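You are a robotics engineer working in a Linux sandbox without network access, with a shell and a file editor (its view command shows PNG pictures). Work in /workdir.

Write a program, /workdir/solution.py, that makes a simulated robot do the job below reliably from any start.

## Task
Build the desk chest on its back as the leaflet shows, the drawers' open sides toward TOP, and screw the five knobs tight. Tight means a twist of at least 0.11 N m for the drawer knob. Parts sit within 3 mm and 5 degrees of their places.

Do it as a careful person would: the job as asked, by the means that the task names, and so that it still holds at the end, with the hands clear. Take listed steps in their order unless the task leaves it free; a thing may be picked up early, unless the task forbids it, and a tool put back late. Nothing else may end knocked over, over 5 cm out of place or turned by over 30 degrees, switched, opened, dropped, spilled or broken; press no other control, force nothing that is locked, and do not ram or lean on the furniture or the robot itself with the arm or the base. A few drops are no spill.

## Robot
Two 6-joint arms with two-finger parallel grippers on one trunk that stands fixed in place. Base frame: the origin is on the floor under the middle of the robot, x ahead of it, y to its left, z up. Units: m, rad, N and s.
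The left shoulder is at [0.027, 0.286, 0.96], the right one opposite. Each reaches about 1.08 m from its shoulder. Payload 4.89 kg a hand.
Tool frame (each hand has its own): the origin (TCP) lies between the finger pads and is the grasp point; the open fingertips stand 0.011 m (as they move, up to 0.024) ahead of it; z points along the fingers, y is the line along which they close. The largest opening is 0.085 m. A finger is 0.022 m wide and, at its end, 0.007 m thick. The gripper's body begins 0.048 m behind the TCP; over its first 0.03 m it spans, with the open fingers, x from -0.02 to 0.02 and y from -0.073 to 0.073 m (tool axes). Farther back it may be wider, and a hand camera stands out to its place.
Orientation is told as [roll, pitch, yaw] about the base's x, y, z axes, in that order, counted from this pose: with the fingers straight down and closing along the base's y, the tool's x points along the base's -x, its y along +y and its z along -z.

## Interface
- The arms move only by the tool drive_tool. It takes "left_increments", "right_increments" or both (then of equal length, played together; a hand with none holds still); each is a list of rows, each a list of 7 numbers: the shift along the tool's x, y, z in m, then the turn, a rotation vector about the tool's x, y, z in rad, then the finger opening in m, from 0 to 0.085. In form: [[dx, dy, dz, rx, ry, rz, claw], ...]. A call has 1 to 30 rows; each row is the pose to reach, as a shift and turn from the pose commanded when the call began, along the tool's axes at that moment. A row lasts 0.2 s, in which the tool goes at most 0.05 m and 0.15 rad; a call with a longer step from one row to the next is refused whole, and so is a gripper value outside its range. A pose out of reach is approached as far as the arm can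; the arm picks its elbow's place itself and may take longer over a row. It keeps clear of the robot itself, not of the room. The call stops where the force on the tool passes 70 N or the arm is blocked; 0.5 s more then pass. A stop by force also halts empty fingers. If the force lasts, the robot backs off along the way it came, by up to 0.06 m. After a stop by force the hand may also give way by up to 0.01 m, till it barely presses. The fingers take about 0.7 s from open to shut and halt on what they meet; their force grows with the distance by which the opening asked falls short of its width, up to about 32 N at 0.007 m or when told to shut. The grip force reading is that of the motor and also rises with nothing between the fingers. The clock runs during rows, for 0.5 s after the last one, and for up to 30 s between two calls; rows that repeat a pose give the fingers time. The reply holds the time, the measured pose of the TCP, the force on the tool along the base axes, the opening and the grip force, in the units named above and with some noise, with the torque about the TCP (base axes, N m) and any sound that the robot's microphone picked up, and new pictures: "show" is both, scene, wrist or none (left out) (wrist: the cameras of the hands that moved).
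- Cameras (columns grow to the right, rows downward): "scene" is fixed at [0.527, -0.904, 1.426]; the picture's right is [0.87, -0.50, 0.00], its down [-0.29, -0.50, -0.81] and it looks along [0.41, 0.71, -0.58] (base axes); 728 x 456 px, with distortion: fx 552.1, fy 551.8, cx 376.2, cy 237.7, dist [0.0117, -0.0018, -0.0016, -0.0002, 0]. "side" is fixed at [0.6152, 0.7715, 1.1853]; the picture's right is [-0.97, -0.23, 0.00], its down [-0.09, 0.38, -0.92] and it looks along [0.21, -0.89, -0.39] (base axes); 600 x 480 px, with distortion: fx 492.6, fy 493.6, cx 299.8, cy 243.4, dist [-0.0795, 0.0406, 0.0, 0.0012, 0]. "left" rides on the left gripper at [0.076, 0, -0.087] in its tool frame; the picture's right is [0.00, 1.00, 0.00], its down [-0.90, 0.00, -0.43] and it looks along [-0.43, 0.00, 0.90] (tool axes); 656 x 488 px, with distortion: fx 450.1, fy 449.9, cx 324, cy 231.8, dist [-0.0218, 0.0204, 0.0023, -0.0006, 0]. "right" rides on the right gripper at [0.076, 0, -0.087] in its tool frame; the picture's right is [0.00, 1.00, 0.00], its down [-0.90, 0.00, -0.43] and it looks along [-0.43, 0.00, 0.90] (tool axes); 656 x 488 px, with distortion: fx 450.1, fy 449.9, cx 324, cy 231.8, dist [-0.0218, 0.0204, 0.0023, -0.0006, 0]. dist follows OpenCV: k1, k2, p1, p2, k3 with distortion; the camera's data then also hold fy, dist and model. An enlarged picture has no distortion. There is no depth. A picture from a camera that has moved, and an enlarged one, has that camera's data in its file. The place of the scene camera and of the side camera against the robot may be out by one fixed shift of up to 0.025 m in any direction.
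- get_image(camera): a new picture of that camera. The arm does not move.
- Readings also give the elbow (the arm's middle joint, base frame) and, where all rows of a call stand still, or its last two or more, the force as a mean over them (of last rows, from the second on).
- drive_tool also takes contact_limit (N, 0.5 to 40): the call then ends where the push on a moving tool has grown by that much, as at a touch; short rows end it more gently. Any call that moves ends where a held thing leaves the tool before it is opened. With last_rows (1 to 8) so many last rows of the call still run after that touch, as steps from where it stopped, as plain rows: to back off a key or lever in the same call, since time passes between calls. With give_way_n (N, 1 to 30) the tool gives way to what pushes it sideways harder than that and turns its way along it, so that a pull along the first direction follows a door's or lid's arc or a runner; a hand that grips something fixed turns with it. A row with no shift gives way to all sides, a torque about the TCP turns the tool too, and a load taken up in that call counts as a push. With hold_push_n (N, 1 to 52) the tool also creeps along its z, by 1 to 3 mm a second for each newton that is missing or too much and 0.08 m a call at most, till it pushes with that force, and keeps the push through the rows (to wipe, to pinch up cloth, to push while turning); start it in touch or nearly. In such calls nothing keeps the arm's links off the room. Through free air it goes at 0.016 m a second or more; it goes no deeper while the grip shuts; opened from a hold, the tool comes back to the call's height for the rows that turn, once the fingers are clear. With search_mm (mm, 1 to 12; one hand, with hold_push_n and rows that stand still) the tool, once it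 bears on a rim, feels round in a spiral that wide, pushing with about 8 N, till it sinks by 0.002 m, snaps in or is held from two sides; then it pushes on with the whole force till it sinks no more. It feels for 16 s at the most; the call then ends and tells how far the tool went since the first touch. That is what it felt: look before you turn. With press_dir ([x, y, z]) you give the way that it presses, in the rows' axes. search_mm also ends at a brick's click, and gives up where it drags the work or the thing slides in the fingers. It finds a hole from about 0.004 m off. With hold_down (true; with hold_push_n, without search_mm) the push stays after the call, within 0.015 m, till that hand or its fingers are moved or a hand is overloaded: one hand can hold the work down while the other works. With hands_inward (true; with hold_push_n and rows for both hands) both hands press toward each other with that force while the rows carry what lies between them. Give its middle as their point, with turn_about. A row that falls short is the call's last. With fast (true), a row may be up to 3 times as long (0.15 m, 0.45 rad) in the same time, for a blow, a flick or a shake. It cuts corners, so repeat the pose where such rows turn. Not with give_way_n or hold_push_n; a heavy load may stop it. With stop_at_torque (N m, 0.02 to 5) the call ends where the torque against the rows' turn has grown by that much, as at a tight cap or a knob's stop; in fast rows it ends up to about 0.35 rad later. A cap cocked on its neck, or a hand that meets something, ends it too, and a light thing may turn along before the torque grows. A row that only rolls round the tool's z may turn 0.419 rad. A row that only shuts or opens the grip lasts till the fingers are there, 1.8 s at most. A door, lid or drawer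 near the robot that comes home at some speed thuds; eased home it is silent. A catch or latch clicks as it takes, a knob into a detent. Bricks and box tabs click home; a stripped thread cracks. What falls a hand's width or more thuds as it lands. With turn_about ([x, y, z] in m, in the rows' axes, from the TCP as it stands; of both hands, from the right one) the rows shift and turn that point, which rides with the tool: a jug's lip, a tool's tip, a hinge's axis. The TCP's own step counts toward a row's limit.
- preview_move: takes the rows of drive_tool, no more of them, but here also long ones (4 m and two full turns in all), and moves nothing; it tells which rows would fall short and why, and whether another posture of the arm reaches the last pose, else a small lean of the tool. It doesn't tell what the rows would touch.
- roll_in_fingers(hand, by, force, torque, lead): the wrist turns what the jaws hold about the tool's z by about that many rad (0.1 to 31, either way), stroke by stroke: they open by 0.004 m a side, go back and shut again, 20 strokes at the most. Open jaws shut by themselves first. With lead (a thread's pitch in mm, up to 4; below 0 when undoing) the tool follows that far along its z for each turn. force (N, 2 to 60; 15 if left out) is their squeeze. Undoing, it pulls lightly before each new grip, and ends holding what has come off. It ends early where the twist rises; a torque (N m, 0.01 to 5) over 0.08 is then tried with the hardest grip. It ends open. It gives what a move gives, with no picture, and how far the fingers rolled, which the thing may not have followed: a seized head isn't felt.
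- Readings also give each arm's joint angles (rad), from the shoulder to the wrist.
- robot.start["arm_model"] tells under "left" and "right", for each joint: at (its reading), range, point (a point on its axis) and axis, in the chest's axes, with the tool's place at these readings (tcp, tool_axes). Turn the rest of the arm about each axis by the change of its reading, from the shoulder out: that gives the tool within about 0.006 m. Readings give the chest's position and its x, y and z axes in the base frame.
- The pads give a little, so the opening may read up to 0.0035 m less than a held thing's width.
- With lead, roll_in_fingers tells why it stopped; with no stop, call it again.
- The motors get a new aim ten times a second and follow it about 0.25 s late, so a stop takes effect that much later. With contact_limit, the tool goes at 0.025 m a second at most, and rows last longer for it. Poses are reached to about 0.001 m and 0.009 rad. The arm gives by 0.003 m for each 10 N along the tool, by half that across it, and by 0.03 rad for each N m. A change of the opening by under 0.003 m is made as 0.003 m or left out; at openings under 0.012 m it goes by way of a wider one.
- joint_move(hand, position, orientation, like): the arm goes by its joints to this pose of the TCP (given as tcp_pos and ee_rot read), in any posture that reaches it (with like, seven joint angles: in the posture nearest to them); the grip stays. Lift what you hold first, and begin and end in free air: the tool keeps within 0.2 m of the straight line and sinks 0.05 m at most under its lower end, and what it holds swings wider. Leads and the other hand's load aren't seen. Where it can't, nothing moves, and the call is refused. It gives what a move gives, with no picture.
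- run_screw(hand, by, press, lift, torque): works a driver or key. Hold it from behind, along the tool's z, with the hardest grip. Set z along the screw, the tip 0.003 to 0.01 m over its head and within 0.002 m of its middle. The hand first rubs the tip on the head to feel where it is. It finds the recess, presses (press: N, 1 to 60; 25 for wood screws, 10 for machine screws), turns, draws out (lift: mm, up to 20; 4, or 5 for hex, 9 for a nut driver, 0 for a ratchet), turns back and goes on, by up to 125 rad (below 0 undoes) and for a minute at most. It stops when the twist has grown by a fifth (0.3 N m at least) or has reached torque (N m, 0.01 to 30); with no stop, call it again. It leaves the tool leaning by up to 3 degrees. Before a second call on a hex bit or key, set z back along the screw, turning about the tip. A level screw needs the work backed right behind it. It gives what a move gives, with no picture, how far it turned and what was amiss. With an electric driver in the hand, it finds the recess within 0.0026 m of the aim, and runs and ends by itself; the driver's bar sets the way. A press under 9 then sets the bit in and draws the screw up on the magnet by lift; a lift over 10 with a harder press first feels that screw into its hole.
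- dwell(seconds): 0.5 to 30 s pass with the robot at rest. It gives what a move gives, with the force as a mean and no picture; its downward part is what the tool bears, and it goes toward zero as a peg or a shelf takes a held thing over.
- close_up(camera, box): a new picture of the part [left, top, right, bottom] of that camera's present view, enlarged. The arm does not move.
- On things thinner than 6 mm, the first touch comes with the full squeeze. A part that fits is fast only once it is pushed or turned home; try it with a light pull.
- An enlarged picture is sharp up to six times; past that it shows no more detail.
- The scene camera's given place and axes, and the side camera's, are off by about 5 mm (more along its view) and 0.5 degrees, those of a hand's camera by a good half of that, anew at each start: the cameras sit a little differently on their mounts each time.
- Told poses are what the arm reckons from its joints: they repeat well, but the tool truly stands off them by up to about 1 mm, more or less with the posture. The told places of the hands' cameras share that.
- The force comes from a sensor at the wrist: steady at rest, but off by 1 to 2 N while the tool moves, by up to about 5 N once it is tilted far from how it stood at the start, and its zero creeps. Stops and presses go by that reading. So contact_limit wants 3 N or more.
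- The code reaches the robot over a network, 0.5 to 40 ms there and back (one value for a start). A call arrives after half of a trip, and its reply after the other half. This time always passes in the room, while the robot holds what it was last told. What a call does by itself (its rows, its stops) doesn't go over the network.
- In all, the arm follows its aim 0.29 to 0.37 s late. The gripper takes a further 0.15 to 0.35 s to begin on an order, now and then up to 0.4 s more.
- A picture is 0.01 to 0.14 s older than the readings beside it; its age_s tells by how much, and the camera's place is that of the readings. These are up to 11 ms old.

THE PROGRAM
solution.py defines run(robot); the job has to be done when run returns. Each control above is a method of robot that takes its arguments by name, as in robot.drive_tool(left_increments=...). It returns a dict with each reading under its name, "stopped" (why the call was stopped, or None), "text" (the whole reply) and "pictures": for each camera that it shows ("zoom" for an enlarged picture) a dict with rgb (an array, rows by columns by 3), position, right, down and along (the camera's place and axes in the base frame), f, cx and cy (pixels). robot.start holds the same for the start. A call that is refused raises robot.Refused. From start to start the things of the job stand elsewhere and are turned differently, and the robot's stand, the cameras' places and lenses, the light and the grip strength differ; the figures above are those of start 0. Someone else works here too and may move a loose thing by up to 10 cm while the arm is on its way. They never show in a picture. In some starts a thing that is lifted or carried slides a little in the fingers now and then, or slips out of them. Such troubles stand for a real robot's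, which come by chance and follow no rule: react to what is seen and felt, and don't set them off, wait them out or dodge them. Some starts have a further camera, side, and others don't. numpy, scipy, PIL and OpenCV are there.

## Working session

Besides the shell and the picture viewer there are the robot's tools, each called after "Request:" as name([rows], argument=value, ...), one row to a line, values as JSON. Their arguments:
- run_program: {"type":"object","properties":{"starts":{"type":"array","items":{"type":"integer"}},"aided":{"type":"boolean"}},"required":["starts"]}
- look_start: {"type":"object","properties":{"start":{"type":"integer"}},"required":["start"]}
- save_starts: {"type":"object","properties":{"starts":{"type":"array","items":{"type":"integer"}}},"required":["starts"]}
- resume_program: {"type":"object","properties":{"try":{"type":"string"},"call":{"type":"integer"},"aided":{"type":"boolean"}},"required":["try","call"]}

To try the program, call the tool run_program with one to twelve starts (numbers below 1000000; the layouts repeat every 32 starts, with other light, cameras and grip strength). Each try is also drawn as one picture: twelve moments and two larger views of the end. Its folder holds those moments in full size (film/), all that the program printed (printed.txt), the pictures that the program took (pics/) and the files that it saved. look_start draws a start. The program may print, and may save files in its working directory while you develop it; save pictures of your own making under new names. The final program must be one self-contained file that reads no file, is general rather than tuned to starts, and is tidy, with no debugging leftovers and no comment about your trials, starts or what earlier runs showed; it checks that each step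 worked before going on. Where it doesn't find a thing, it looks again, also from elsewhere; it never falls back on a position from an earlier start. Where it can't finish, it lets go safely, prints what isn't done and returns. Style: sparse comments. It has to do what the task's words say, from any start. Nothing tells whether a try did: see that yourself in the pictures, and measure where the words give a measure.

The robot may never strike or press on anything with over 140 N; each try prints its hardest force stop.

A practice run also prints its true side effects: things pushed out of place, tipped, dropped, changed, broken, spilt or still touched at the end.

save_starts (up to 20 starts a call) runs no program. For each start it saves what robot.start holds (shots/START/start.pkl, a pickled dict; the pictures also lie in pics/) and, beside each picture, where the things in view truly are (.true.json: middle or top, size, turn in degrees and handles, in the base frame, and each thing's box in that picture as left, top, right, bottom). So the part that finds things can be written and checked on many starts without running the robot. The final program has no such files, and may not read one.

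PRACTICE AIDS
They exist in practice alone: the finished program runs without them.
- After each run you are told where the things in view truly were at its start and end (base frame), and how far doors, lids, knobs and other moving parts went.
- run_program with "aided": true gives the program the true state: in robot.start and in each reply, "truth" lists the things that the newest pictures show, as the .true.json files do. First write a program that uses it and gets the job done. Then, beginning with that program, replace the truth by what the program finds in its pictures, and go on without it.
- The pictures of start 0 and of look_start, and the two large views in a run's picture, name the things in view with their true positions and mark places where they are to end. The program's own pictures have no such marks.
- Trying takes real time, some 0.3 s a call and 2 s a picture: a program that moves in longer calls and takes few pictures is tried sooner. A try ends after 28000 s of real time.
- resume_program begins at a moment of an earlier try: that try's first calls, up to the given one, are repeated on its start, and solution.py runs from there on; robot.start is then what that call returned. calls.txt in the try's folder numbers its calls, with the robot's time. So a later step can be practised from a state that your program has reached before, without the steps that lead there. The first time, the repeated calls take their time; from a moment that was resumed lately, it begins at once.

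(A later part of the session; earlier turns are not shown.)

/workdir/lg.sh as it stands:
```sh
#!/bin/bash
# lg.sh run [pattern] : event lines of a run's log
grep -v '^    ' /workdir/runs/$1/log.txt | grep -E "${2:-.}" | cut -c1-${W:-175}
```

```bash
cd /workdir; W=165 ./lg.sh 054_start56 'PLAN knob|LANE|TROUBLE|BEAR|study.*knob' | head -22; echo; W=165 ./lg.sh 054_start24 'PLAN knob|LANE|TROUBLE' | tail -5; echo; W=175 ./lg.sh 054_start17 | sed -n '/TROUBLE a knob is no/,$p' | grep -E 'PLAN|TROUBLE|screw|home|search|LANE' | tail -22
```

```text
BEARINGS T[0.85   0.0496 0.7402][-0. -0.  0.] T[0.8499 0.0496 0.7402][-0.  0. -0.] T[0.2963 0.09   0.1332][0.43 0.4  1.47]
 check 179_study_r knob ok s0.71 vis0.60 d[ 0.4  0.3 -1. ][   0    0 -446] truth[-45 193  -1] y-135.0 t0
PLAN knob T[-0.1297 -0.1115  0.012 ][ 0.  -0.   1.1]  0.60 l w23 tip[ 0  0 -8] tilt0.00 -> knob 1
 check 190_study_l knob ok s0.68 vis0.57 d[ 0.7 -1.   0.1][    0     0 -2367] truth[-309  188    0] y-135.0 t0
PLAN knob T[ 0.1343 -0.1063  0.0112][ 0.   -0.    2.29]  NONE
 LANE 21 T[ 0.138  -0.1063  0.0112][ 0.   -0.    2.29] T[-0.002  -0.2363  0.0112][ 0.   -0.    2.35] 1s
 check 192_study_l knob ok s0.70 vis0.60 d[-0.8  0.6 -1.6][   0    0 -234] truth[ 0  1 -1] y-135.0 t0
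PLAN knob T[-0.1747  0.0807  0.0116][-0.   -0.   -0.46]  1.11 r w23 tip[ 2  0 -5] tilt0.20 -> knob 2
 check 203_study_r knob ok s0.59 vis0.33 d[0.9 0.6 2.2][  0   0 581] truth[-107   45   93] y-143.0 t0
PLAN knob T[ 0.1332 -0.106   0.0133][ 0.   -0.    2.87]  NONE
 LANE 23 T[ 0.138  -0.106   0.0133][ 0.   -0.    2.87] T[-0.002  -0.216   0.0133][ 0.   -0.    2.99] 1s
 check 205_study_r knob ok s0.71 vis0.61 d[-3.2  0.7 -6.1][   0    0 2615] truth[195 272  94] y-143.0 t0
PLAN knob T[-0.1681 -0.3327  0.012 ][-0.   -0.   -1.83]  0.86 l w23 tip[ 2  0 -5] tilt0.20 -> knob 3
 check 216_study_l knob ok s0.62 vis0.35 d[-1.3  0.1 -3. ][   0    0 -525] truth[-108   46   96] y-143.0 t0
PLAN knob T[ 0.1344 -0.1064  0.0103][ 0.   -0.    2.35]  NONE
 LANE 21 T[ 0.138  -0.1064  0.0103][ 0.   -0.    2.35] T[-0.002  -0.2364  0.0103][ 0.   -0.    2.35] 1s
 check 219_study_r knob ok s0.70 vis0.60 d[-0.4 -0.1 -1.5][    0     0 -2108] truth[125 307  95] y-143.0 t0
PLAN knob T[-0.0989 -0.3677  0.0115][ 0.   -0.    1.66]  0.62 r w23 tip[ 0  0 -8] tilt0.00 -> knob 4
 check 229_study_r knob ok s0.68 vis0.51 d[ 0.7 -0.4  1.7][  0   0 890] truth[-108   45   95] y-143.0 t0
PLAN knob T[ 0.1342 -0.1056  0.012 ][-0.   -0.   -3.05]  NONE
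 LANE 24 T[ 0.138  -0.1056  0.012 ][-0.   -0.   -3.05] T[-0.002  -0.2156  0.012 ][-0.   -0.   -3.11] 1s
 check 236_study_r knob ok s0.64 vis0.40 d[-1.1 -0.4 -0.9][67  0 17] truth[-120   51   97] y-143.0 t0

 LANE 22 T[ 0.178  -0.1218  0.0141][-0.24 -1.31 -0.31] T[-0.002  -0.2318  0.0141][-0.24 -1.31 -0.31] 1s
PLAN knob T[ 0.1858 -0.1393  0.0115][ 0.    0.   -0.35]  10.65 r w23 tip[5 0 1] tilt1.04 -> T[ 0.025  -0.32    0.0115][ 1.21  1.21 -1.21]
PLAN knob T[ 0.0286 -0.3192  0.0107][ 1.28 -1.21  1.23]  5.52 r w23 tip[-3  0  1] tilt0.60 -> T[ 0.025  -0.32    0.0115][-0.   -0.   -1.57]
PLAN knob T[ 0.0243 -0.3211  0.0124][ 0.   -0.    0.84]  0.59 r w23 tip[ 0  0 -8] tilt0.00 -> knob 4
PLAN knob T[-0.0996 -0.368   0.0125][ 0.   -0.    2.75]  0.55 r w23 tip[ 0  0 -8] tilt0.00 -> knob 5

TROUBLE a knob is no longer where it was
 search 220_rev_r knob [ 0.257 -0.199  0.03 ] [0.21, 0.2, 0.18] T[ 0.2103 -0.189   0.0567][-0.64 -1.22 -0.82] truth[-381  277  -46] y49.0 t0 3s
PLAN knob T[-0.1705  0.0881  0.0122][ 0.   -0.    1.56]  0.57 l w23 tip[ 0  0 -8] tilt0.00 -> knob 4
 screw True 139s -3.061 2.039
 check 236_home_l knob seated s0.59 vis0.60 d[-0.2 -0.6  0.1][-8 -4  0] truth[-1  0  0] y44.0 t0
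PLAN knob T[ 0.2511 -0.2048  0.0115][ 0.   -0.    2.82]  2.51 r w23 tip[ 4  0 -1] tilt0.80 -> knob 5
 screw True 256s -0.778 2.222
 check 247_home_r knob ok s0.65 vis0.59 d[-1.1 -1.1  4.3][-3  2  0] truth[ 0 81 -4] y45.0 t0
TROUBLE the knob 5 is not home
 search 254_rev_r knob [-0.038 -0.082  0.03 ] [0.47, 0.35] T[-0.038  -0.0819  0.1189][-0.   -0.   -0.53] truth[  0  81 -12] y45.0 t0 2s
 search 258_close_r knob [-0.038 -0.082  0.119] [0.61] T[-0.0381 -0.0819  0.1106][-0.   -0.   -3.06] truth[ 0 81 -4] y45.0 t0 0s
PLAN knob T[-0.0382 -0.0821  0.1106][-0.   -0.   -2.39]  0.49 r w23 tip[ 0  0 -8] tilt0.00 -> knob 5
 screw True 94s -2.128 2.972
 check 263_home_r knob seated s0.62 vis0.60 d[-0.3 -0.5  0.4][-2  2  0] truth[ 0 82  0] y44.0 t0
```

```bash
cd /workdir && wc -l src/*.py && cat b.sh && cat src/j_job.py
```

```text
   172 src/a_base.py
   142 src/b_shapes.py
   455 src/c_vision.py
   221 src/d_arm.py
   173 src/dev.py
    90 src/e_station.py
   265 src/f_plan.py
   261 src/g_bench.py
   167 src/h_moves.py
    91 src/i_drag.py
    95 src/i_knobs.py
   151 src/j_job.py
    11 src/x1.py
     4 src/x2.py
     1 src/x3.py
    14 src/x4.py
    23 src/x5.py
    10 src/x6.py
     1 src/x7.py
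     8 src/x8.py
  2355 total
#!/bin/bash
# b.sh [experiment] : builds solution.py with debug hooks
cd /workdir; cat src/?_*.py src/dev.py ${1:+src/$1.py} > solution.py; python3 -c "import ast;ast.parse(open('solution.py').read())"


# ---------------------------------------------------------------- the job

PATIENCE, DEAR = 20, 11


class Job:
    def __init__(self, robot):
        self.bench, self.focus = Bench(robot), None

    def open_seats(self):
        return [seat for step in STEPS for seat in step if not any(thing.seat is seat for thing in self.bench.things)]

    def get_bearings(self):
        views = [view for arm in self.bench.arms for view in self.bench.locate_station(arm)]
        self.bench.leaflet = find_leaflet(views)
        self.bench.find_lost()

    def in_the_way(self, thing, poses, margin=0.0):
        """The highest stray thing that this one would meet at the poses."""
        points = carry(poses, thing.shape.core)
        strays = [other for other in self.bench.things if not (other is thing or other.seat or other.lost)]
        return next((other for other in sorted(strays, key=lambda other: -other.pose[2, 3])
                     if clearance(points, 0, other.shape.boxes(other.pose)).min() < margin), None)

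    def finish(self, thing, seat):
        """Makes sure that a thing in its guides is home."""
        for _ in range(3):
            if self.bench.confirm(thing, seat):
                return
            if thing.shape in (SIDE, KNOB):
                break
            press_home(self.bench, thing)
        thing.lost = True
        raise Trouble(f"the {seat.name} is not home")

    def carry_out(self, thing, plan):
        bench = self.bench
        try:
            if plan.seat and thing.shape is KNOB:
                screw_on(bench, thing, plan)
            else:
                take(bench, thing, plan.take)
                if plan.seat:
                    put_in(bench, plan.put.arm, plan.seat)
                else:
                    set_down(bench, plan.put.arm, plan.put.pose)
        except Dropped:
            if thing.shape is not KNOB and plan.seat and norm(place(thing.pose - plan.seat.pose)[:2]) < 0.02:
                thing.lost = False
                thing.lost = not bench.confirm(thing, plan.seat)
            raise
        except Trouble:
            plan.take.arm.failed.append(plan.take.tool)
            thing.misses += 1
            raise
        if plan.seat:
            self.finish(thing, plan.seat)

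    def drag_clear(self, thing, aside):
        """Drags a lying thing toward where it can be gripped, or takes something out of its lane. Tells whether it could."""
        open_on_top = thing.shape in DRAWERS and thing.pose[2, 1] < -0.7
        lane = None if open_on_top or lie_of(thing)[1][2] > 0.03 else find_lane(self.bench, thing)
        if lane is None:
            return False
        ahead = lane[min(3, len(lane) - 1):]
        stray = self.in_the_way(thing, np.concatenate([ahead, shifted(ahead, z=-RACK_TOP)]), 0.007)
        if not stray:
            thing.misses = 0
            return drag(self.bench, thing, lane)
        self.bench.reserved = [Box(T @ thing.shape.body.pose, thing.shape.body.half + 0.012) for T in lane[::-3]]
        return not aside and self.shift(stray, stray.seats, True)

    def shift(self, thing, seats, aside=False):
        """Makes one move with the thing, toward one of the seats or just aside. Tells whether there was one."""
        self.focus = thing
        self.bench.study(thing)
        plan = plan_move(self.bench, thing, seats, aside)
        if (not plan or plan.cost + 3 * thing.misses > DEAR + 4 * (thing.shape is KNOB)) and self.drag_clear(thing, aside):
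            return True
        if plan:
            self.carry_out(thing, plan)
        return bool(plan)

    def advance(self):
        """Makes one move toward filling a seat of the first step that is not finished."""
        self.bench.reserved, waiting = [], self.open_seats()
        seats = next(seats for step in STEPS if (seats := [seat for seat in step if seat in waiting]))
        things = [thing for thing in self.bench.things if not thing.seat and not thing.lost and set(thing.seats) & set(seats)]
        if seats[0].shape is KNOB or seats[0].shape in DRAWERS:
            things.sort(key=lambda thing: norm(place(thing.pose)[:2]))
        for thing in things:
            self.focus = thing
            own = [seat for seat in thing.seats if seat in seats]
            begun = [seat for seat in own if guided(thing, seat)]
            if begun and thing.shape is not KNOB:
                return self.finish(thing, begun[0])
            own = begun or own[:1 if thing.shape is KNOB else 5]
            over_seats = [shifted(seat.pose, z=np.arange(0, 0.1, 0.01)) for seat in own]
            stray = self.in_the_way(thing, np.concatenate(over_seats + [shifted(thing.pose, z=np.array([0.006, 0.015]))]))
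            if self.shift(stray, stray.seats, True) if stray else self.shift(thing, own):
                return
        raise Trouble(f"there is no way to get at the {seats[0].name}")

    def free_hands(self):
        """Sets down what the hands still hold."""
        for arm in self.bench.arms:
            try:
                if arm.load:
                    unload(self.bench, arm)
            except Trouble:
                if arm.load:
                    height = carry(arm.pose @ inv(arm.hold), arm.load.shape.core)[:, 2].min()
                    arm.move(shifted(arm.goal, z=-height), contact_limit=4)
                    let_go(self.bench, arm)

    def take_stock(self):
        self.free_hands()
        if self.focus and not self.focus.seat:
            self.bench.review(place(self.focus.pose))
        self.bench.find_lost()

    def work(self):
        """Goes on until the chest is built, or many moves in a row have filled no seat."""
        fewest, moves, unsure = math.inf, 0, False
        while self.open_seats() and moves < PATIENCE:
            try:
                if self.bench.leaflet is None:
                    self.get_bearings()
                elif unsure:
                    self.take_stock()
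                else:
                    self.advance()
                unsure = False
            except (Trouble, ValueError) as trouble:
                print("Trouble:", trouble)
                unsure = True
            moves = moves + 1 + 2 * bool(self.bench.lost()) if len(self.open_seats()) >= fewest else 0
            fewest = min(fewest, len(self.open_seats()))


def run(robot):
    job = Job(robot)
    for step in [job.work, job.free_hands] + [partial(job.bench.park, arm) for arm in job.bench.arms]:
        try:
            step()
        except Exception as error:
            print("Stopped:", error)
    missing = [seat.name for seat in job.open_seats()]
    print("Not done: " + ", ".join(missing) if missing else "The chest is built and its knobs are tight.")
```

```bash
cd /workdir && cat src/f_plan.py
```

```text
# ---------------------------------------------------------------- holds and plans

PAD = table(np.linspace(-0.009, 0.009, 5), 0, -np.arange(0.0015, 0.036, 0.004))
THROAT = table(np.linspace(-0.018, 0.018, 7), 0, -0.041)  # what reaches so far between wide-open fingers bears on their links
QUARTER_TURNS = frame(turn=PI / 2 * np.array([0 * X, X, -X, Y, -Y, 2 * X]))
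EXTRA_MOVE, LIFT = 1.0, 0.018

Grip = namedtuple("Grip", "arm pose hold width tool")
Plan = namedtuple("Plan", "cost take put seat", defaults=(None,))


class Holds(namedtuple("Holds", "pose width lever cost")):
    """Poses of the tool on a shape; the lever leads from the pads to the shape's middle, in the tool's axes."""

    def some(self, index):
        return Holds(*(field[index] for field in self))

    def varied(self, costs, count):
        """The cheapest holds, none much like another."""
        costs, chosen = costs.copy(), []
        while len(chosen) < count and costs.min() < np.inf:
            chosen.append(costs.argmin())
            costs[norm(self.pose - self.pose[chosen[-1]], axis=1) @ (2, 0, 6, 60) < 1] = np.inf
        return np.array(chosen, int)


def holds_at(poses, width, touches, costs):
    levers = -np.einsum("...j,...jk->...k", touches, poses[:, :3, :3])
    return Holds(poses, np.full(len(poses), width), levers, costs + np.zeros(len(poses)))


def pinches(shape, box, axis):
    """The holds with the pads on the two faces of the box that lie across the axis."""
    axes = box.pose.copy()
    axes[:3, :3] = np.roll(axes[:3, :3], 1 - axis, 1)
    half = np.roll(box.half, 1 - axis)
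    width, steps = 2 * half[1], np.clip(half / 5, 0.002, 0.02)
    u, v = (step * np.arange(-n, n + 1) for step, n in zip(steps[::2], ((half + 0.008) // steps)[::2]))
    u, v, angle, flip = table(u, v, np.arange(48) * PI / 24, (0, PI)).T
    tips = axes @ frame(vectors(u, 0, v), vectors(0, angle, 0)) @ upright(0 * Z, flip)
    centres, radii = hand_balls(width, SLACK)
    tips = tips[clearance(carry(backed(tips, fingertip(width)), centres), radii, shape.solids, 0.01) > 0.002]
    touching = [clearance(carry(tips, PAD + way * (half[1] - 0.001) * Y)[..., None, :], 0, shape.solids, 0.001) < 0
                for way in (-1, 1)]
    share = np.sqrt(touching[0].mean(1) * touching[1].mean(1))
    keep = (share > 0.06) & ((width < 0.06) | (clearance(carry(tips, THROAT), 0.004, [shape.body]) > 0))
    weights = (touching[0] | touching[1])[keep, :, None]
    touches = np.sum(carry(tips[keep], PAD) * weights, 1) / weights.sum(1)
    return holds_at(backed(tips[keep], fingertip(width)), width, touches, 0.15 / share[keep] + 0.5 * (box is not shape.body))


def stud_holds():
    """A corner of each pad on the stud of a drawer."""
    yaw, pitch = table(np.arange(24) * PI / 12, np.r_[-11:-3, 4:12] / 10).T
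    corner = vectors(0.0025 * (1 / np.tan(pitch) - np.tan(pitch)), 0, DRAWER_HEIGHT / 2 + 0.001)
    poses = upright(0 * Z, yaw) @ tool(corner, 0, pitch) @ frame(vectors(0.011 * np.sign(pitch), 0, -fingertip(0.006)))
    return holds_at(poses, 0.006, DRAWER_HEIGHT / 2 * Z, 2)


def knob_holds():
    """Holds on the head; those that cost less than 0.4 are deep and central enough to screw with."""
    pitch, height, aside, bite = table(np.arange(-31, 32) / 10, (0.0035, 0.0015), (-0.003, 0, 0.003),
                                       (0.004, 0.006, 0.0085, 0.011)).T
    poses = tool(height[:, None] * Z, 0, pitch) @ frame(vectors(aside, 0, bite - fingertip(KNOB_WIDTH)))
    return holds_at(poses, KNOB_WIDTH, 0.0035 * Z, 60 * (0.011 - bite) + 0.5 * ((aside != 0) | (height < 0.003)))


@lru_cache
def holds_of(shape):
    if shape is KNOB:
        return knob_holds()
    groups = [pinches(shape, shape.body, axis) for axis in range(3) if 2 * shape.body.half[axis] < OPEN - SLACK]
    if shape in DRAWERS:
        groups += [pinches(shape, wall, wall.half.argmin()) for wall in shape.solids[:-1] if wall.half.argmin() != 1]
        groups.append(stud_holds())
    return Holds(*map(np.concatenate, zip(*groups)))


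def effort(tools, levers, room):
    """The cost of a tilted hand, a low camera, a load off its middle and little room."""
    overhang = norm(np.einsum("...jk,...k->...j", tools[..., :2, :3], levers), axis=-1)
    tilt = np.arccos(np.clip(-tools[..., 2, 2], -1, 1))
    costs = tilt ** 2 + np.minimum(tools[..., 2, 0], 0) ** 2 + 150 * overhang ** 2 + 0.0012 / np.clip(room, 0.001, 0.02)
    return np.where(room > 0.0012, costs, np.inf)


@lru_cache
def rests_of(shape):
    """The poses in which the shape can be set down, and what each hold costs in each of them on an open bench."""
    holds, poses, costs = holds_of(shape), [], []
    centres, radii = hand_balls(holds.width, SLACK)
    for turn in QUARTER_TURNS:
        size = abs(turn[:3, :3]) @ shape.body.half
        T = shifted(turn, z=size[2])
        if size[2] < 12 * size.min() and min(corners(box)[:, 2].min() for box in shape.boxes(T)) > -0.001:
            tools = T @ holds.pose
            room = np.min(carry(tools, centres)[..., 2] - radii, 1)
            poses.append(T)
            costs.append(effort(tools, holds.lever, room * (tools[:, 2, 2] < -0.25)) + 0.04 * size[2] / size.min())
    return np.array(poses), np.array(costs)


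def raised(tools, by):
    return shifted(tools, z=np.maximum(by, 0.16 - tools[..., 2, 3]))


def leaning(tools, lean):
    """The tool's poses on a board that is tipped toward the robot, to be within reach."""
    tipped = frame(turn=-lean * Y) @ tools
    tipped[..., :3, 3] = place(tools) - 0.04 * lean * X
    return tipped


def strain(arm, tools, holds, boxes, lift=0.0, fall=0.0):
    """What it costs the arm to work at each pose; the load may be let go as far over its place as it may fall."""
    costs = np.full(tools.shape[:-2], np.inf)
    at = np.array(np.nonzero(tools[..., 2, 2] < 0.1))
    T = tools[tuple(at)]
    spare = np.minimum.reduce([arm.spare(T), arm.spare(raised(backed(T), 0)), arm.spare(shifted(T, z=lift))])
    at, T, spare = at[:, spare > 0.005], T[spare > 0.005], spare[spare > 0.005]
    centres, radii = arm.balls(T, holds.width[at[-1]], SLACK)
    rise = headroom(centres, radii, boxes, 0.003, 0.004, fall) if fall > 0.004 else np.zeros(len(T))
    room = clearance(centres + rise[:, None, None] * Z, radii, boxes, 0.02) * (rise <= fall)
    shun = sum(3 * (norm(T - tried, axis=1) @ (1, 0, 3, 50) < 1) for tried in arm.failed)
    costs[tuple(at)] = effort(T, holds.lever[at[-1]], room) + 0.004 / spare + 0.02 * arm.posture(T)[1] ** 2 + 8 * rise + shun
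    return costs


def approach(grip, boxes):
    """The pose behind a grip to which the open hand can come straight down."""
    poses = np.array([backed(grip.tool, by) for by in (0.05, 0.06, 0.07, 0.08)])
    room = grip.arm.room(shifted(poses[:, None], z=np.arange(0, 0.15, 0.01)), grip.width, boxes, 0.02).min(1)
    return poses[np.argmax(np.minimum(room, 0.007) - (grip.arm.spare(poses) < 0.002))]


def ready(shape, T):
    """Drawers and knobs go in only from where they stand upright, as only then are they seen well enough."""
    return T[..., 2, 2] > (0.97 if shape is KNOB or shape in DRAWERS else -2)


class Planner:
    """Chooses how to get a thing into one of the seats: at once, or by way of a free spot."""

    def __init__(self, bench, thing, seats):
        self.bench, self.thing, self.seats = bench, thing, seats
        self.shape, self.holds, self.boxes = thing.shape, holds_of(thing.shape), bench.boxes(thing)
        self.takes = {arm: self.ways_to_take(arm) for arm in bench.arms}
        self.puts = {arm: np.array([self.put_costs(arm, seat) + 0.3 * rank for rank, seat in enumerate(seats)])
                     for arm in bench.arms}

    def ways_to_take(self, arm):
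        """For each hold: the cost, the thing's pose in the likeness that suits best, and the tool's pose."""
        poses = self.thing.pose @ (SPINS if self.shape is KNOB else self.shape.turns)
        tools = poses[:, None] @ self.holds.pose
        turned_over = 0.5 * (np.arange(len(poses))[:, None] > 0) * (self.shape is not KNOB)
        costs = strain(arm, tools, self.holds, self.boxes, 0.04) + turned_over
        if self.shape in BOARDS and abs(self.thing.pose[0, 1]) > 0.95:
            for lean in np.arange(0.04, 0.3, 0.03):
                if costs.min() > 2 + 20 * lean:
                    tipped = leaning(poses[:, None] @ self.holds.pose, lean)
                    others = strain(arm, tipped, self.holds, self.boxes, 0.04) + turned_over + 20 * lean
                    tools[others < costs], costs = tipped[others < costs], np.minimum(others, costs)
        best = costs.argmin(0), np.arange(costs.shape[1])
        return costs[best] + self.holds.cost, poses[best[0]], tools[best]

    def put_costs(self, arm, seat):
        if self.shape is not KNOB:
            tools = seat.pose @ self.holds.pose
            costs = strain(arm, tools, self.holds, self.boxes, self.shape.guide + 0.025, self.shape.guide / 3)
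            slack_grip = 160 * self.shape.body.half.max() * self.holds.cost ** 2
            return np.where((tools[:, 2, 2] < -0.4) & (self.holds.width > 0.008), costs + slack_grip, np.inf)
        costs = np.full(len(self.holds.cost), np.inf)
        for k in np.nonzero((self.holds.cost < 0.4) & (self.holds.pose[:, 2, 2] < -0.69) & (self.holds.pose[:, 0, 2] >= 0))[0]:
            low, high = sweep(arm, seat.pose, self.holds.pose[k], self.boxes)
            if high - low > 1.2:
                costs[k] = 1.5 / (high - low)
        return costs

    def take(self, arm, k):
        _, poses, tools = self.takes[arm]
        return Grip(arm, poses[k], self.holds.pose[k], self.holds.width[k], tools[k])

    def grip_at(self, arm, k, pose):
        return Grip(arm, pose, self.holds.pose[k], self.holds.width[k], pose @ self.holds.pose[k])

    def strain_at(self, arm, poses, chosen):
        return strain(arm, poses[:, None] @ self.holds.pose[chosen], self.holds.some(chosen), self.boxes, 0.04)

    def direct(self):
        for arm in self.bench.arms:
            costs = self.takes[arm][0] + self.puts[arm]
            n, k = np.unravel_index(costs.argmin(), costs.shape)
            if self.thing.sure and ready(self.shape, self.thing.pose):
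                yield Plan(costs[n, k], self.take(arm, k), self.grip_at(arm, k, self.seats[n].pose), self.seats[n])

    def by_way_of_bench(self):
        holds, (rests, rest_costs) = self.holds, rests_of(self.shape)
        puts = {arm: costs.min(0) + holds.cost for arm, costs in self.puts.items()}
        to_come = np.full(len(rests), 20.0)

        def onward(n, put):
            """What it costs to go on from a rest with each hold: into the seat or by another rest."""
            others = np.delete(rest_costs + to_come[:, None], n, 0).min(0) + holds.cost + EXTRA_MOVE
            return np.minimum(others, put) if ready(self.shape, rests[n]) else others

        for n in 4 * list(range(len(rests))):
            to_come[n] = min(20, np.min(rest_costs[n] + onward(n, np.minimum(*puts.values()))))
        options = [(self.takes[arm][0] + rest_costs[n] + to_come[n], arm, n) for arm in puts for n in range(len(rests))]
        for hoped, arm, n in sorted(options, key=lambda option: option[0].min())[:4]:
            first = holds.varied(hoped, 5)
            poses, costs = self.bench.free_spots(self.thing, rests[n])
            if not len(first) or not len(poses):
                continue
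            costs = costs[:, None] + self.strain_at(arm, poses, first) + self.takes[arm][0][first]
            poses, costs = poses[costs.min(1) < np.inf], costs[costs.min(1) < np.inf]
            after = np.full(len(poses), 30.0)
            for other, put in puts.items():
                later = onward(n, put)
                second = holds.varied(rest_costs[n] + later, 8)
                if len(second):
                    after = np.minimum(after, np.min(self.strain_at(other, poses, second) + later[second], 1))
            if len(poses):
                costs += after[:, None] + EXTRA_MOVE
                spot, k = np.unravel_index(costs.argmin(), costs.shape)
                yield Plan(costs[spot, k], self.take(arm, first[k]), self.grip_at(arm, first[k], poses[spot]))

    def passable(self, plan):
        """Whether the hand has a way to the thing, and on with it."""
        take, arm = plan.take, plan.take.arm
        over = shifted(plan.put.pose, z=0.025 + self.shape.guide * bool(plan.seat))
        if self.shape is KNOB and plan.seat:
            over = upright(place(over), arm.heading(place(over)))
        load = carry(inv(take.hold), self.shape.core)
        if (arm.route(arm.goal, approach(take, self.bench.boxes()), self.bench.boxes()) is None or
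                arm.route(shifted(take.tool, z=LIFT), over @ take.hold, self.boxes, load, take.width) is None):
            arm.failed.append(take.tool)
            return False
        return True

    def best(self, aside=False):
        plans = [] if aside else list(self.direct())
        if not any(plan.cost < 4 for plan in plans):
            plans += self.by_way_of_bench()
        return min((plan for plan in plans if plan.cost < np.inf), key=lambda plan: plan.cost, default=None)


def plan_move(bench, thing, seats, aside):
    for _ in range(6):
        planner = Planner(bench, thing, seats)
        plan = planner.best(aside)
        if plan is None or planner.passable(plan):
            return plan
    return None


def sweep(arm, seat, hold, boxes):
    """The widest range of yaws through which the hand can turn a knob that sits there."""
    yaws = arm.heading(place(seat)) + np.arange(-2.55, 2.56, 0.15)
    tools = upright(place(seat), yaws) @ hold
    in_reach = np.minimum(arm.spare(tools), arm.spare(shifted(tools, z=0.03))) > 0.01
    free = in_reach & (arm.room(tools, KNOB_WIDTH, boxes, SLACK) > 0.002)
    run = max((list(run) for able, run in itertools.groupby(range(len(yaws)), free.__getitem__) if able), key=len, default=[0])
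    return yaws[run[0]], yaws[run[-1]]
```

```bash
cd /workdir && cat src/g_bench.py src/e_station.py
```

```text
# ---------------------------------------------------------------- what is where

class Seat:
    def __init__(self, name, shape, x, y, yaw=0.0, turn=0):
        self.name, self.shape = name, shape
        self.pose = upright((x, y, RIM + shape.height / 2 * (1 if shape is KNOB else -1)), yaw) @ HALF_TURNS[turn]


class Thing:
    """While it is lost, its pose only tells where to begin the search. A drawer is sure once its open side was seen."""

    def __init__(self, seats, pose, lost=False):
        self.shape, self.seats, self.seat, self.misses = seats[0].shape, seats, None, 0
        self.found_at(pose)
        self.lost = lost

    def found_at(self, pose):
        self.pose, self.lost, self.sure = pose, False, self.shape not in DRAWERS


CELLS = [(WIDE, 0.026, 0.061), (WIDE, 0.026, -0.061), (SMALL, -0.037, 0.081), (SMALL, -0.037, 0), (SMALL, -0.037, -0.081)]
STEPS = [
    [Seat("right side", SIDE, 0, -0.1235), Seat("left side", SIDE, 0, 0.1235, turn=1)],
    [Seat("floor", FLOOR, 0.0575, 0, PI / 2), Seat("top", TOP, -0.0685, 0, PI / 2), Seat("shelf", SHELF, -0.0055, 0, PI / 2)],
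    [Seat("right divider", DIVIDER, -0.037, -0.0405), Seat("left divider", DIVIDER, -0.037, 0.0405),
     Seat("lower divider", DIVIDER, 0.026, 0)],
    [Seat("right foot", FOOT, 0.0865, -0.1235), Seat("left foot", FOOT, 0.0865, 0.1235)],
    [Seat(f"drawer {k}", shape, x, y, -PI / 2) for k, (shape, x, y) in enumerate(CELLS, 1)],
    [Seat(f"knob {k}", KNOB, x, y) for k, (_, x, y) in enumerate(CELLS, 1)],
]
RACK_SLOTS = [(-0.1095, 0.365), (-0.1095, 0.420), (0.011, 0.320), (0.061, 0.320), (0.111, 0.320),
              (-0.064, 0.206), (-0.064, 0.258), (-0.064, 0.310), (-0.159, 0.225), (-0.159, 0.295)]
LOOSE_AREA = np.array([0.03, -0.22, 0]), (0.3, 0.42)
SURVEY = [(-0.08, -0.05, 0.3, 1.3), (0.08, -0.15, 0.5, 1.25), (-0.02, -0.42, 0, 1.3), (0.12, -0.42, -0.3, 1.1),
          (0, -0.25, -0.7, 1.15)]
ROUND = [(0, 1.45), (-0.55, 0.9), (-1.1, 1.2), (0, 0.85), (0.55, 1.15), (1.1, 0.9), (1.5, 1.25)]
WALL = block((0.36, 0.45), (-0.9, 0.9), (0, 0.8))


class Bench:
    """The two arms, and what is known to stand on the bench."""

    def __init__(self, robot):
        self.arms = self.left, self.right = Arm(robot, "left"), Arm(robot, "right")
        self.parked, self.leaflet, self.things, self.reserved = None, None, [], []
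        for seat, (x, y) in zip(itertools.chain(*STEPS), RACK_SLOTS):
            self.things.append(Thing([seat], frame((x, y, 0.004 + seat.shape.height / 2) - place(seat.pose)) @ seat.pose))
        for step in STEPS[-2:]:
            for shape in (seat.shape for seat in step):
                self.things.append(Thing([seat for seat in step if seat.shape is shape], frame(LOOSE_AREA[0]), lost=True))

    def known(self, but=None):
        things = [(thing.shape, thing.pose) for thing in self.things if not thing.lost and thing is not but]
        return things + ([] if self.leaflet is None else [(LEAFLET, self.leaflet)])

    def boxes(self, but=None):
        unseen = [block((0.14, 0.4), (-0.65, 0.65), (0, 0.26))] if self.leaflet is None else []
        return FIXTURES + [WALL] + unseen + [box for shape, T in self.known(but) for box in shape.boxes(T)]

    def lost(self):
        return sorted((thing for thing in self.things if thing.lost), key=lambda thing: -norm(thing.shape.body.half))

    def free_spots(self, thing, rest):
        """Poses on the open bench for a thing that lies as in rest, and what each costs."""
        x, y, yaw = table(np.arange(-0.2, 0.11, 0.025), np.arange(-0.56, 0.56, 0.04), np.arange(8) * PI / 4).T
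        poses = upright(vectors(x, y, 0), yaw) @ rest
        points = carry(poses, thing.shape.core)
        room = clearance(points, 0.004, self.boxes(thing)[1:] + self.reserved, 0.07)
        inside = np.min(BENCH.half[:2] - abs(points[..., :2] - place(BENCH.pose)[:2]), (1, 2))
        way = sum(norm(place(poses) - place(T), axis=1) for T in (thing.pose, thing.pose, thing.seats[0].pose))
        way += 6 * (norm(poses - thing.pose, axis=1) @ (1, 1, 1, 10) < 1)
        free = (room > 0.012) & (inside > 0.04)
        return poses[free], 0.015 / room[free] + (0.1 if thing.shape is KNOB else 0.03) / inside[free] + 0.5 * way[free]

    def park(self, arm):
        """Takes the hand out of the way, to where its camera overlooks the station."""
        x, y, z = carry(inv(arm.station), arm.shoulder + (0.47, 0.03 * arm.side, 0.08))
        arm.travel(tool((x, y, z), math.atan2(-y, -x), -0.7), self.boxes(), claw=OPEN, stay=2)

    def clear_for(self, arm):
        other = self.left if arm is self.right else self.right
        if other is not self.parked:
            self.park(other)
            other.watch(0.08 * Y)
        self.parked = other
        return arm

    def nearer(self, point):
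        return self.clear_for(min(self.arms, key=lambda arm: norm(point - arm.base) + 0.1 * (arm is self.parked)))

    def look(self, arm, target, distance, swing, dip, screens=()):
        """A view from about the wanted direction, or from the nearest one that is in reach and open; if there is one."""
        tries = table((0, 0.3, -0.3, 0.6, -0.6, 1, -1), (0, -0.15, 0.15, -0.3, 0.3, -0.45), (0, 0.05, 0.1, 0.2, 0.3))
        poses = np.array([camera_pose(target, distance + extra, arm.heading(target) + swing + aside, dip + steeper)
                          for aside, steeper, extra in tries])
        rays = carry(poses, (0.076, 0, -0.087)) - target
        costs = abs(tries) @ (1, 2, 4) + 1.5 * np.any([ray_hits(box, target, rays) < 1 for box in screens], 0)
        boxes = self.boxes()
        able = (arm.spare(poses) > 0.015) & (arm.room(poses, OPEN, boxes + [BLANKET], far=0.04) > 0.03)
        for T in poses[able][np.argsort(costs[able], kind="stable")]:
            if arm.route(arm.goal, T, boxes) is not None:
                arm.travel(T, boxes, claw=OPEN, stay=2)
                return [arm.look()]
        return []

    def look_round(self, centre, distance, sides, thing=None):
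        arm = self.nearer(centre)
        screens = [box for shape, T in self.known(thing) for box in shape.boxes(T)] if thing else ()
        return [view for swing, dip in sides for view in self.look(arm, centre, distance, swing, dip, screens)]

    def locate_station(self, arm):
        """Finds the station, then measures it and the hand's camera from many sides. Gives the views."""
        self.clear_for(arm)
        for view in (view for y in (0, 0.15, -0.15, 0.3, -0.3) for view in self.look(arm, y * Y, 0.6, -arm.heading(y * Y), 1.15)):
            score, found = spot_station(view)
            if score > 0.5:
                arm.station = arm.station @ found
                break
        else:
            raise Trouble("the back panel is not to be seen")
        views, good, middle = [], 0, np.array([-0.02, 0.04 + 0.06 * arm.side, PANEL_TOP])
        for farther in (0, 0.04):
            for swing, dip, distance in ((0, 1.1, 0.36), (0.6, 0.85, 0.42), (1.2, 1.25, 0.3), (0.5, 1.5, 0.28), (-0.1, 0.8, 0.36),
                                         (-0.5, 1.45, 0.4), (-1.2, 1.2, 0.3), (-0.7, 0.9, 0.34)):
                views += self.look(arm, middle, distance + farther, swing, dip)
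                good = fit_frames(arm, views, 0.015 if good < 10 else 0.008)
            if fit_frames(arm, views, 0.004) >= 28:
                arm.cast, arm.squints = colour_cast(views), []
                return views
        raise Trouble("the screws of the jig are not to be seen")

    def check(self, thing, views):
        """Fits a thing's pose anew. If the views show that it is not there, it counts as lost."""
        scene, shape = Scene(views, self.known(thing)), thing.shape
        if scene.tally(shape.edges, thing.pose)[1] > 0.08:
            T = scene.knob_at(place(thing.pose)) if shape is KNOB and not thing.seat else scene.refine(shape, thing.pose)
            thing.lost = scene.score(shape, T) < (0.3 if thing.seat else 0.37)
            if thing.seat and (thing.lost or not sits(T, thing.seat)):
                thing.seat = None
            if not thing.lost and not thing.seat:
                thing.pose = T
        return not thing.lost

    def locate_stud(self, arm, seat):
        """The foot of the stud over a cell, if its drawer is home."""
        front, eyes, studs = place(seat.pose) * (1, 1, 0) + RIM * Z, [], []
        for view in (view for swing in (-0.5, 0.5, 0, 1, -1) for view in self.look(arm, front, 0.22, swing, 1.1)):
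            stud = find_stud(view, front)
            if stud is not None:
                eyes.append(view.eye)
                studs.append(stud)
                slopes = (np.array(eyes) - studs)[:, :2] / (np.array(eyes) - studs)[:, 2:]
                slopes -= slopes.mean(0)
                if norm(slopes) > 0.2:
                    rise = -np.sum(slopes * (np.array(studs) - front)[:, :2]) / np.sum(slopes ** 2)
                    if abs(rise) < 0.0025:
                        return np.mean(studs, 0)
        return None

    def confirm(self, thing, seat):
        """Looks whether the thing is home in the seat, and notes it."""
        thing.seat, thing.pose, before = seat, seat.pose, thing.pose
        top = place(seat.pose) * (1, 1, 0) + RIM * Z
        if thing.shape not in DRAWERS:
            self.check(thing, self.look_round(top, 0.2 + norm(thing.shape.body.half), [(-0.5, 1.0), (0.5, 1.0)]))
        elif self.locate_stud(self.nearer(top), seat) is None:
            thing.seat = None
        if not thing.seat and thing.pose is seat.pose:
            thing.pose = before
        return bool(thing.seat)

    def study(self, thing):
        """Looks closely at a thing before it is taken; for a drawer, until its open side is clear."""
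        shape, views = thing.shape, []
        target = place(thing.pose) + 0.6 * (abs(thing.pose[2, :3]) @ shape.body.half) * Z
        ahead = self.nearer(target).heading(target)
        first = np.clip(wrap(2 * (math.atan2(thing.pose[1, 1], thing.pose[0, 1]) - ahead)) / 2, -0.9, 0.9)
        distance = 0.2 + norm(shape.body.half)
        for sides in [(first, 0.9), (first - math.copysign(1, first), 1.1)], [(first, 0.7)], [(1.2, 0.8)], [(-1.2, 0.8)]:
            views += self.look_round(target, distance, sides, thing)
            if not self.check(thing, views):
                raise Trouble(f"a {shape.name} is no longer where it was")
            if shape not in DRAWERS or not ready(shape, thing.pose):
                return
            scene = Scene(views, self.known(thing))
            votes = scene.open_side(shape, thing.pose)
            if votes >= 2 - thing.sure or votes <= -2:
                thing.pose, thing.sure = scene.refine(shape, thing.pose @ HALF_TURNS[0 if votes > 0 else 3]), True
                return
        if not thing.sure:
            thing.pose = scene.variant(shape, thing.pose)

    def survey(self):
        """Looks over the loose drawers and knobs, and finds those that stand on the bench; a faint find stays lost."""
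        arm = self.clear_for(self.right)
        views = [view for x, y, heading, dip in SURVEY
                 for view in self.look(arm, np.array([x, y, 0]), 0.5, heading - arm.heading((x, y)), dip)]
        for thing in self.things[len(RACK_SLOTS):]:
            if not thing.lost and not thing.seat:
                self.check(thing, views)
        for shape in (WIDE, SMALL, KNOB):
            missing, scene = [thing for thing in self.lost() if thing.shape is shape], Scene(views, self.known())
            if missing:
                if shape is KNOB:
                    poses = map(scene.knob_at, scene.brass_spots(*LOOSE_AREA, 0.02))
                else:
                    poses = [scene.variant(shape, scene.refine(shape, T)) for T in scene.standing_drawers(shape, *LOOSE_AREA)]
                for score, T in scene.ranked(shape, poses):
                    if missing and score > 0.4 and Scene([], self.known()).fits(shape, T):
                        thing = missing.pop()
                        thing.found_at(T)
                        thing.lost = score < (0.45 if shape is KNOB else 0.55)

    def search(self, views, centre):
        """Searches the views for what is lost, and makes sure of it from close by."""
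        for thing in self.lost():
            for score, T in Scene(views, self.known()).search(thing.shape, centre, 0.19)[:1]:
                if score > 0.35:
                    size = norm(thing.shape.body.half)
                    scene = Scene(self.look_round(place(T), 0.2 + size, ROUND[::2], thing), self.known())
                    fits = [(scene.score(thing.shape, T), T)] + scene.search(thing.shape, place(T), 0.03 + size)
                    score, T = max(fits, key=lambda fit: fit[0])
                    if score > (0.44 if norm(place(T - thing.pose)[:2]) < 0.1 else 0.5):
                        thing.found_at(T)

    def review(self, centre):
        """Looks at a place from many sides, checks what should be there and searches for what is lost."""
        centre = np.array([*centre[:2], 0.03])
        views = self.look_round(centre, 0.38, ROUND)
        self.search(views, centre)
        firm = any(thing.seat and thing.shape in BOARDS for thing in self.things)
        near = [thing for thing in self.things
                if not (thing.lost or firm and thing.seat) and norm(place(thing.pose) - centre) < 0.25]
        if not all([self.check(thing, views) for thing in near]):
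            self.search(views, centre)

    def find_lost(self):
        """Searches the whole bench, beginning where the thing was last seen."""
        if any(thing.shape is KNOB or thing.shape in DRAWERS for thing in self.lost()):
            self.survey()
        for thing in self.lost():
            centres = table((-0.11, 0.16), np.arange(-0.5, 0.51, 0.2), 0)
            for centre in [place(thing.pose), *sorted(centres, key=lambda centre: norm(centre - place(thing.pose)))]:
                if thing.lost:
                    self.review(centre)


def sits(T, seat):
    """Whether a thing at T is home."""
    miss = inv(seat.pose) @ T
    swing = math.acos(min(1, miss[2, 2])) if seat.shape is KNOB else norm(turn_of(miss))
    return norm(place(miss)) < 0.003 and swing < (0.3 if seat.shape is KNOB else 0.07)


def guided(thing, seat):
    """Whether the thing is on its way into the seat."""
    misses = inv(seat.pose) @ thing.pose @ (SPINS if seat.shape is KNOB else seat.shape.turns)
    depth = 0.0075 if seat.shape is KNOB else max(seat.shape.guide - 0.004, 0.0025)
    return any(norm(miss[:2, 3]) < 0.005 and abs(miss[2, 3]) < depth and norm(turn_of(miss)) < 0.15 for miss in misses)


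# ---------------------------------------------------------------- the station

SCREWS = np.array([(-0.0048 + a * 0.028, b * 0.1506, 0.0096) for a in (-1, 1) for b in (-1, 1)]
                  + [(0.0028 + a * 0.1041, b * 0.038, 0.0096) for a in (-1, 1) for b in (-1, 1)]
                  + [(-0.0148, 0.197, 0.0185), (-0.0148, 0.443, 0.0185), (-0.1928, 0.197, 0.0185)])


def spot_station(view):
    """Where the back panel lies between its red stops, with the rack to its left; a pose and a score."""
    step = 0.003
    grid = level_grid((0, 0, PANEL_TOP), (0.45, 0.6), step)
    seen = view.shows(grid)
    rgb = view.colours(grid)
    picture = np.dstack([np.clip(redness(rgb), -0.1, 0.3) * 3, np.log(rgb[..., 0] + 20) * 0.5]).astype(np.float32)
    picture[~seen] = np.median(picture[seen], 0)
    best = (0, None)
    for yaw in np.arange(-0.4, 0.41, 0.025):
        x, y, _ = np.moveaxis(carry(upright((0, 0, 0), -yaw), level_grid((0, 0, 0), (0.14, 0.21), step)), -1, 0)
        model = np.zeros(x.shape + (2,), np.float32)
        model[(abs(x - 0.0028) < 0.114) & (abs(y) < 0.048)] = (1, 0.15)
        model[(abs(x + 0.0048) < 0.038) & (abs(y) < 0.16)] = (1, 0.15)
        model[(abs(x - 0.0028) < 0.0935) & (abs(y) < 0.14)] = (0.35, 0.45)
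        model[(x < 0.145) & (y > 0.185)] = (1, 0)
        scores = cv2.matchTemplate(picture, model, cv2.TM_CCOEFF_NORMED)
        i, j = np.unravel_index(scores.argmax(), scores.shape)
        if scores[i, j] > best[0]:
            best = scores[i, j], upright((*grid[i + x.shape[0] // 2, j + x.shape[1] // 2, :2], 0), yaw)
    return best


def find_screw(view, spot, within):
    """The pixel of a grey screw head on red near the spot, if one shows."""
    if not view.shows(spot, 12):
        return None
    step = 0.00025
    grid = level_grid(spot, within + 0.006, step)
    red = redness(view.colours(grid))
    radius = norm(level_grid((0, 0, 0), 0.006, step), axis=-1)
    ring, head = (radius > 0.004) & (radius < 0.0058), radius < 0.0032
    scores = cv2.filter2D(red, -1, (ring / ring.sum() - head / head.sum()).astype(np.float32))
    scores[norm(grid - spot, axis=-1) > within] = 0
    if scores.max() < 0.1:
        return None
    centre = grid[np.unravel_index(scores.argmax(), scores.shape)]
    for _ in range(4):
        radius = norm(grid - centre, axis=-1)
        around = red[(radius > 0.0045) & (radius < 0.006)]
        contrast = np.median(around) - np.median(red[radius < 0.0025])
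        if around.std() >= 0.25 * contrast:
            return None
        weights = np.clip(((np.median(around) - red) / contrast - 0.25) * 2, 0, 1) * (radius < 0.005)
        centre = np.tensordot(weights, grid, 2) / weights.sum()
    return view.project(centre)


def fit_frames(arm, views, within):
    """Fits the station's pose and the camera's seat on the hand to the screws. Gives the count of good ones."""
    sightings = []
    for view in views:
        found = [(screw, find_screw(view, screw, within)) for screw in SCREWS]
        found = [pair for pair in found if pair[1] is not None]
        if found:
            sightings.append((view, *map(np.array, zip(*found))))
    if not sightings:
        return 0
    start = np.r_[place(arm.mount), turn_of(arm.mount), place(arm.station), turn_of(arm.station)]
    usual = np.r_[np.zeros(6), start[6:9], 0, 0, start[11]]
    spread = np.array([0.004] * 3 + [0.006] * 3 + [0.03, 0.03, 0.01, 0.002, 0.002, 0.05])

    def misses(p):
        camera, back = arm.camera @ frame(p[:3], p[3:6]), inv(frame(p[6:9], p[9:]))
        errors = [view.project(screws, back @ view.told @ camera) - pixels for view, screws, pixels in sightings]
        return np.r_[np.concatenate(errors).ravel(), 0.5 * (p - usual) / spread]

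    fit = least_squares(misses, start, x_scale=0.001, loss="soft_l1", f_scale=0.5)
    arm.mount, arm.station = frame(fit.x[:3], fit.x[3:6]), frame(fit.x[6:9], fit.x[9:])
    for view in views:
        view.locate(arm)
    return int(np.sum(norm(fit.fun[:-12].reshape(-1, 2), axis=1) < 1))


def colour_cast(views):
    """The hues of the bare back panel. Where its red is too bright for the camera, the darker rack tells it."""
    patches = level_grid(PANEL_TOP * Z, (0.07, 0.1), 0.02), level_grid((-0.1, 0.197, RACK_TOP), (0.08, 0), 0.01)
    panel, rack = (np.median(np.concatenate([view.colours(points)[view.shows(points)] for view in views]), 0)
                   for points in patches)
    red, yellow = views[0].hues(panel)
    return np.array([max(red, views[0].hues(rack)[0] - 0.44) if panel[0] > 250 else red, yellow])
```

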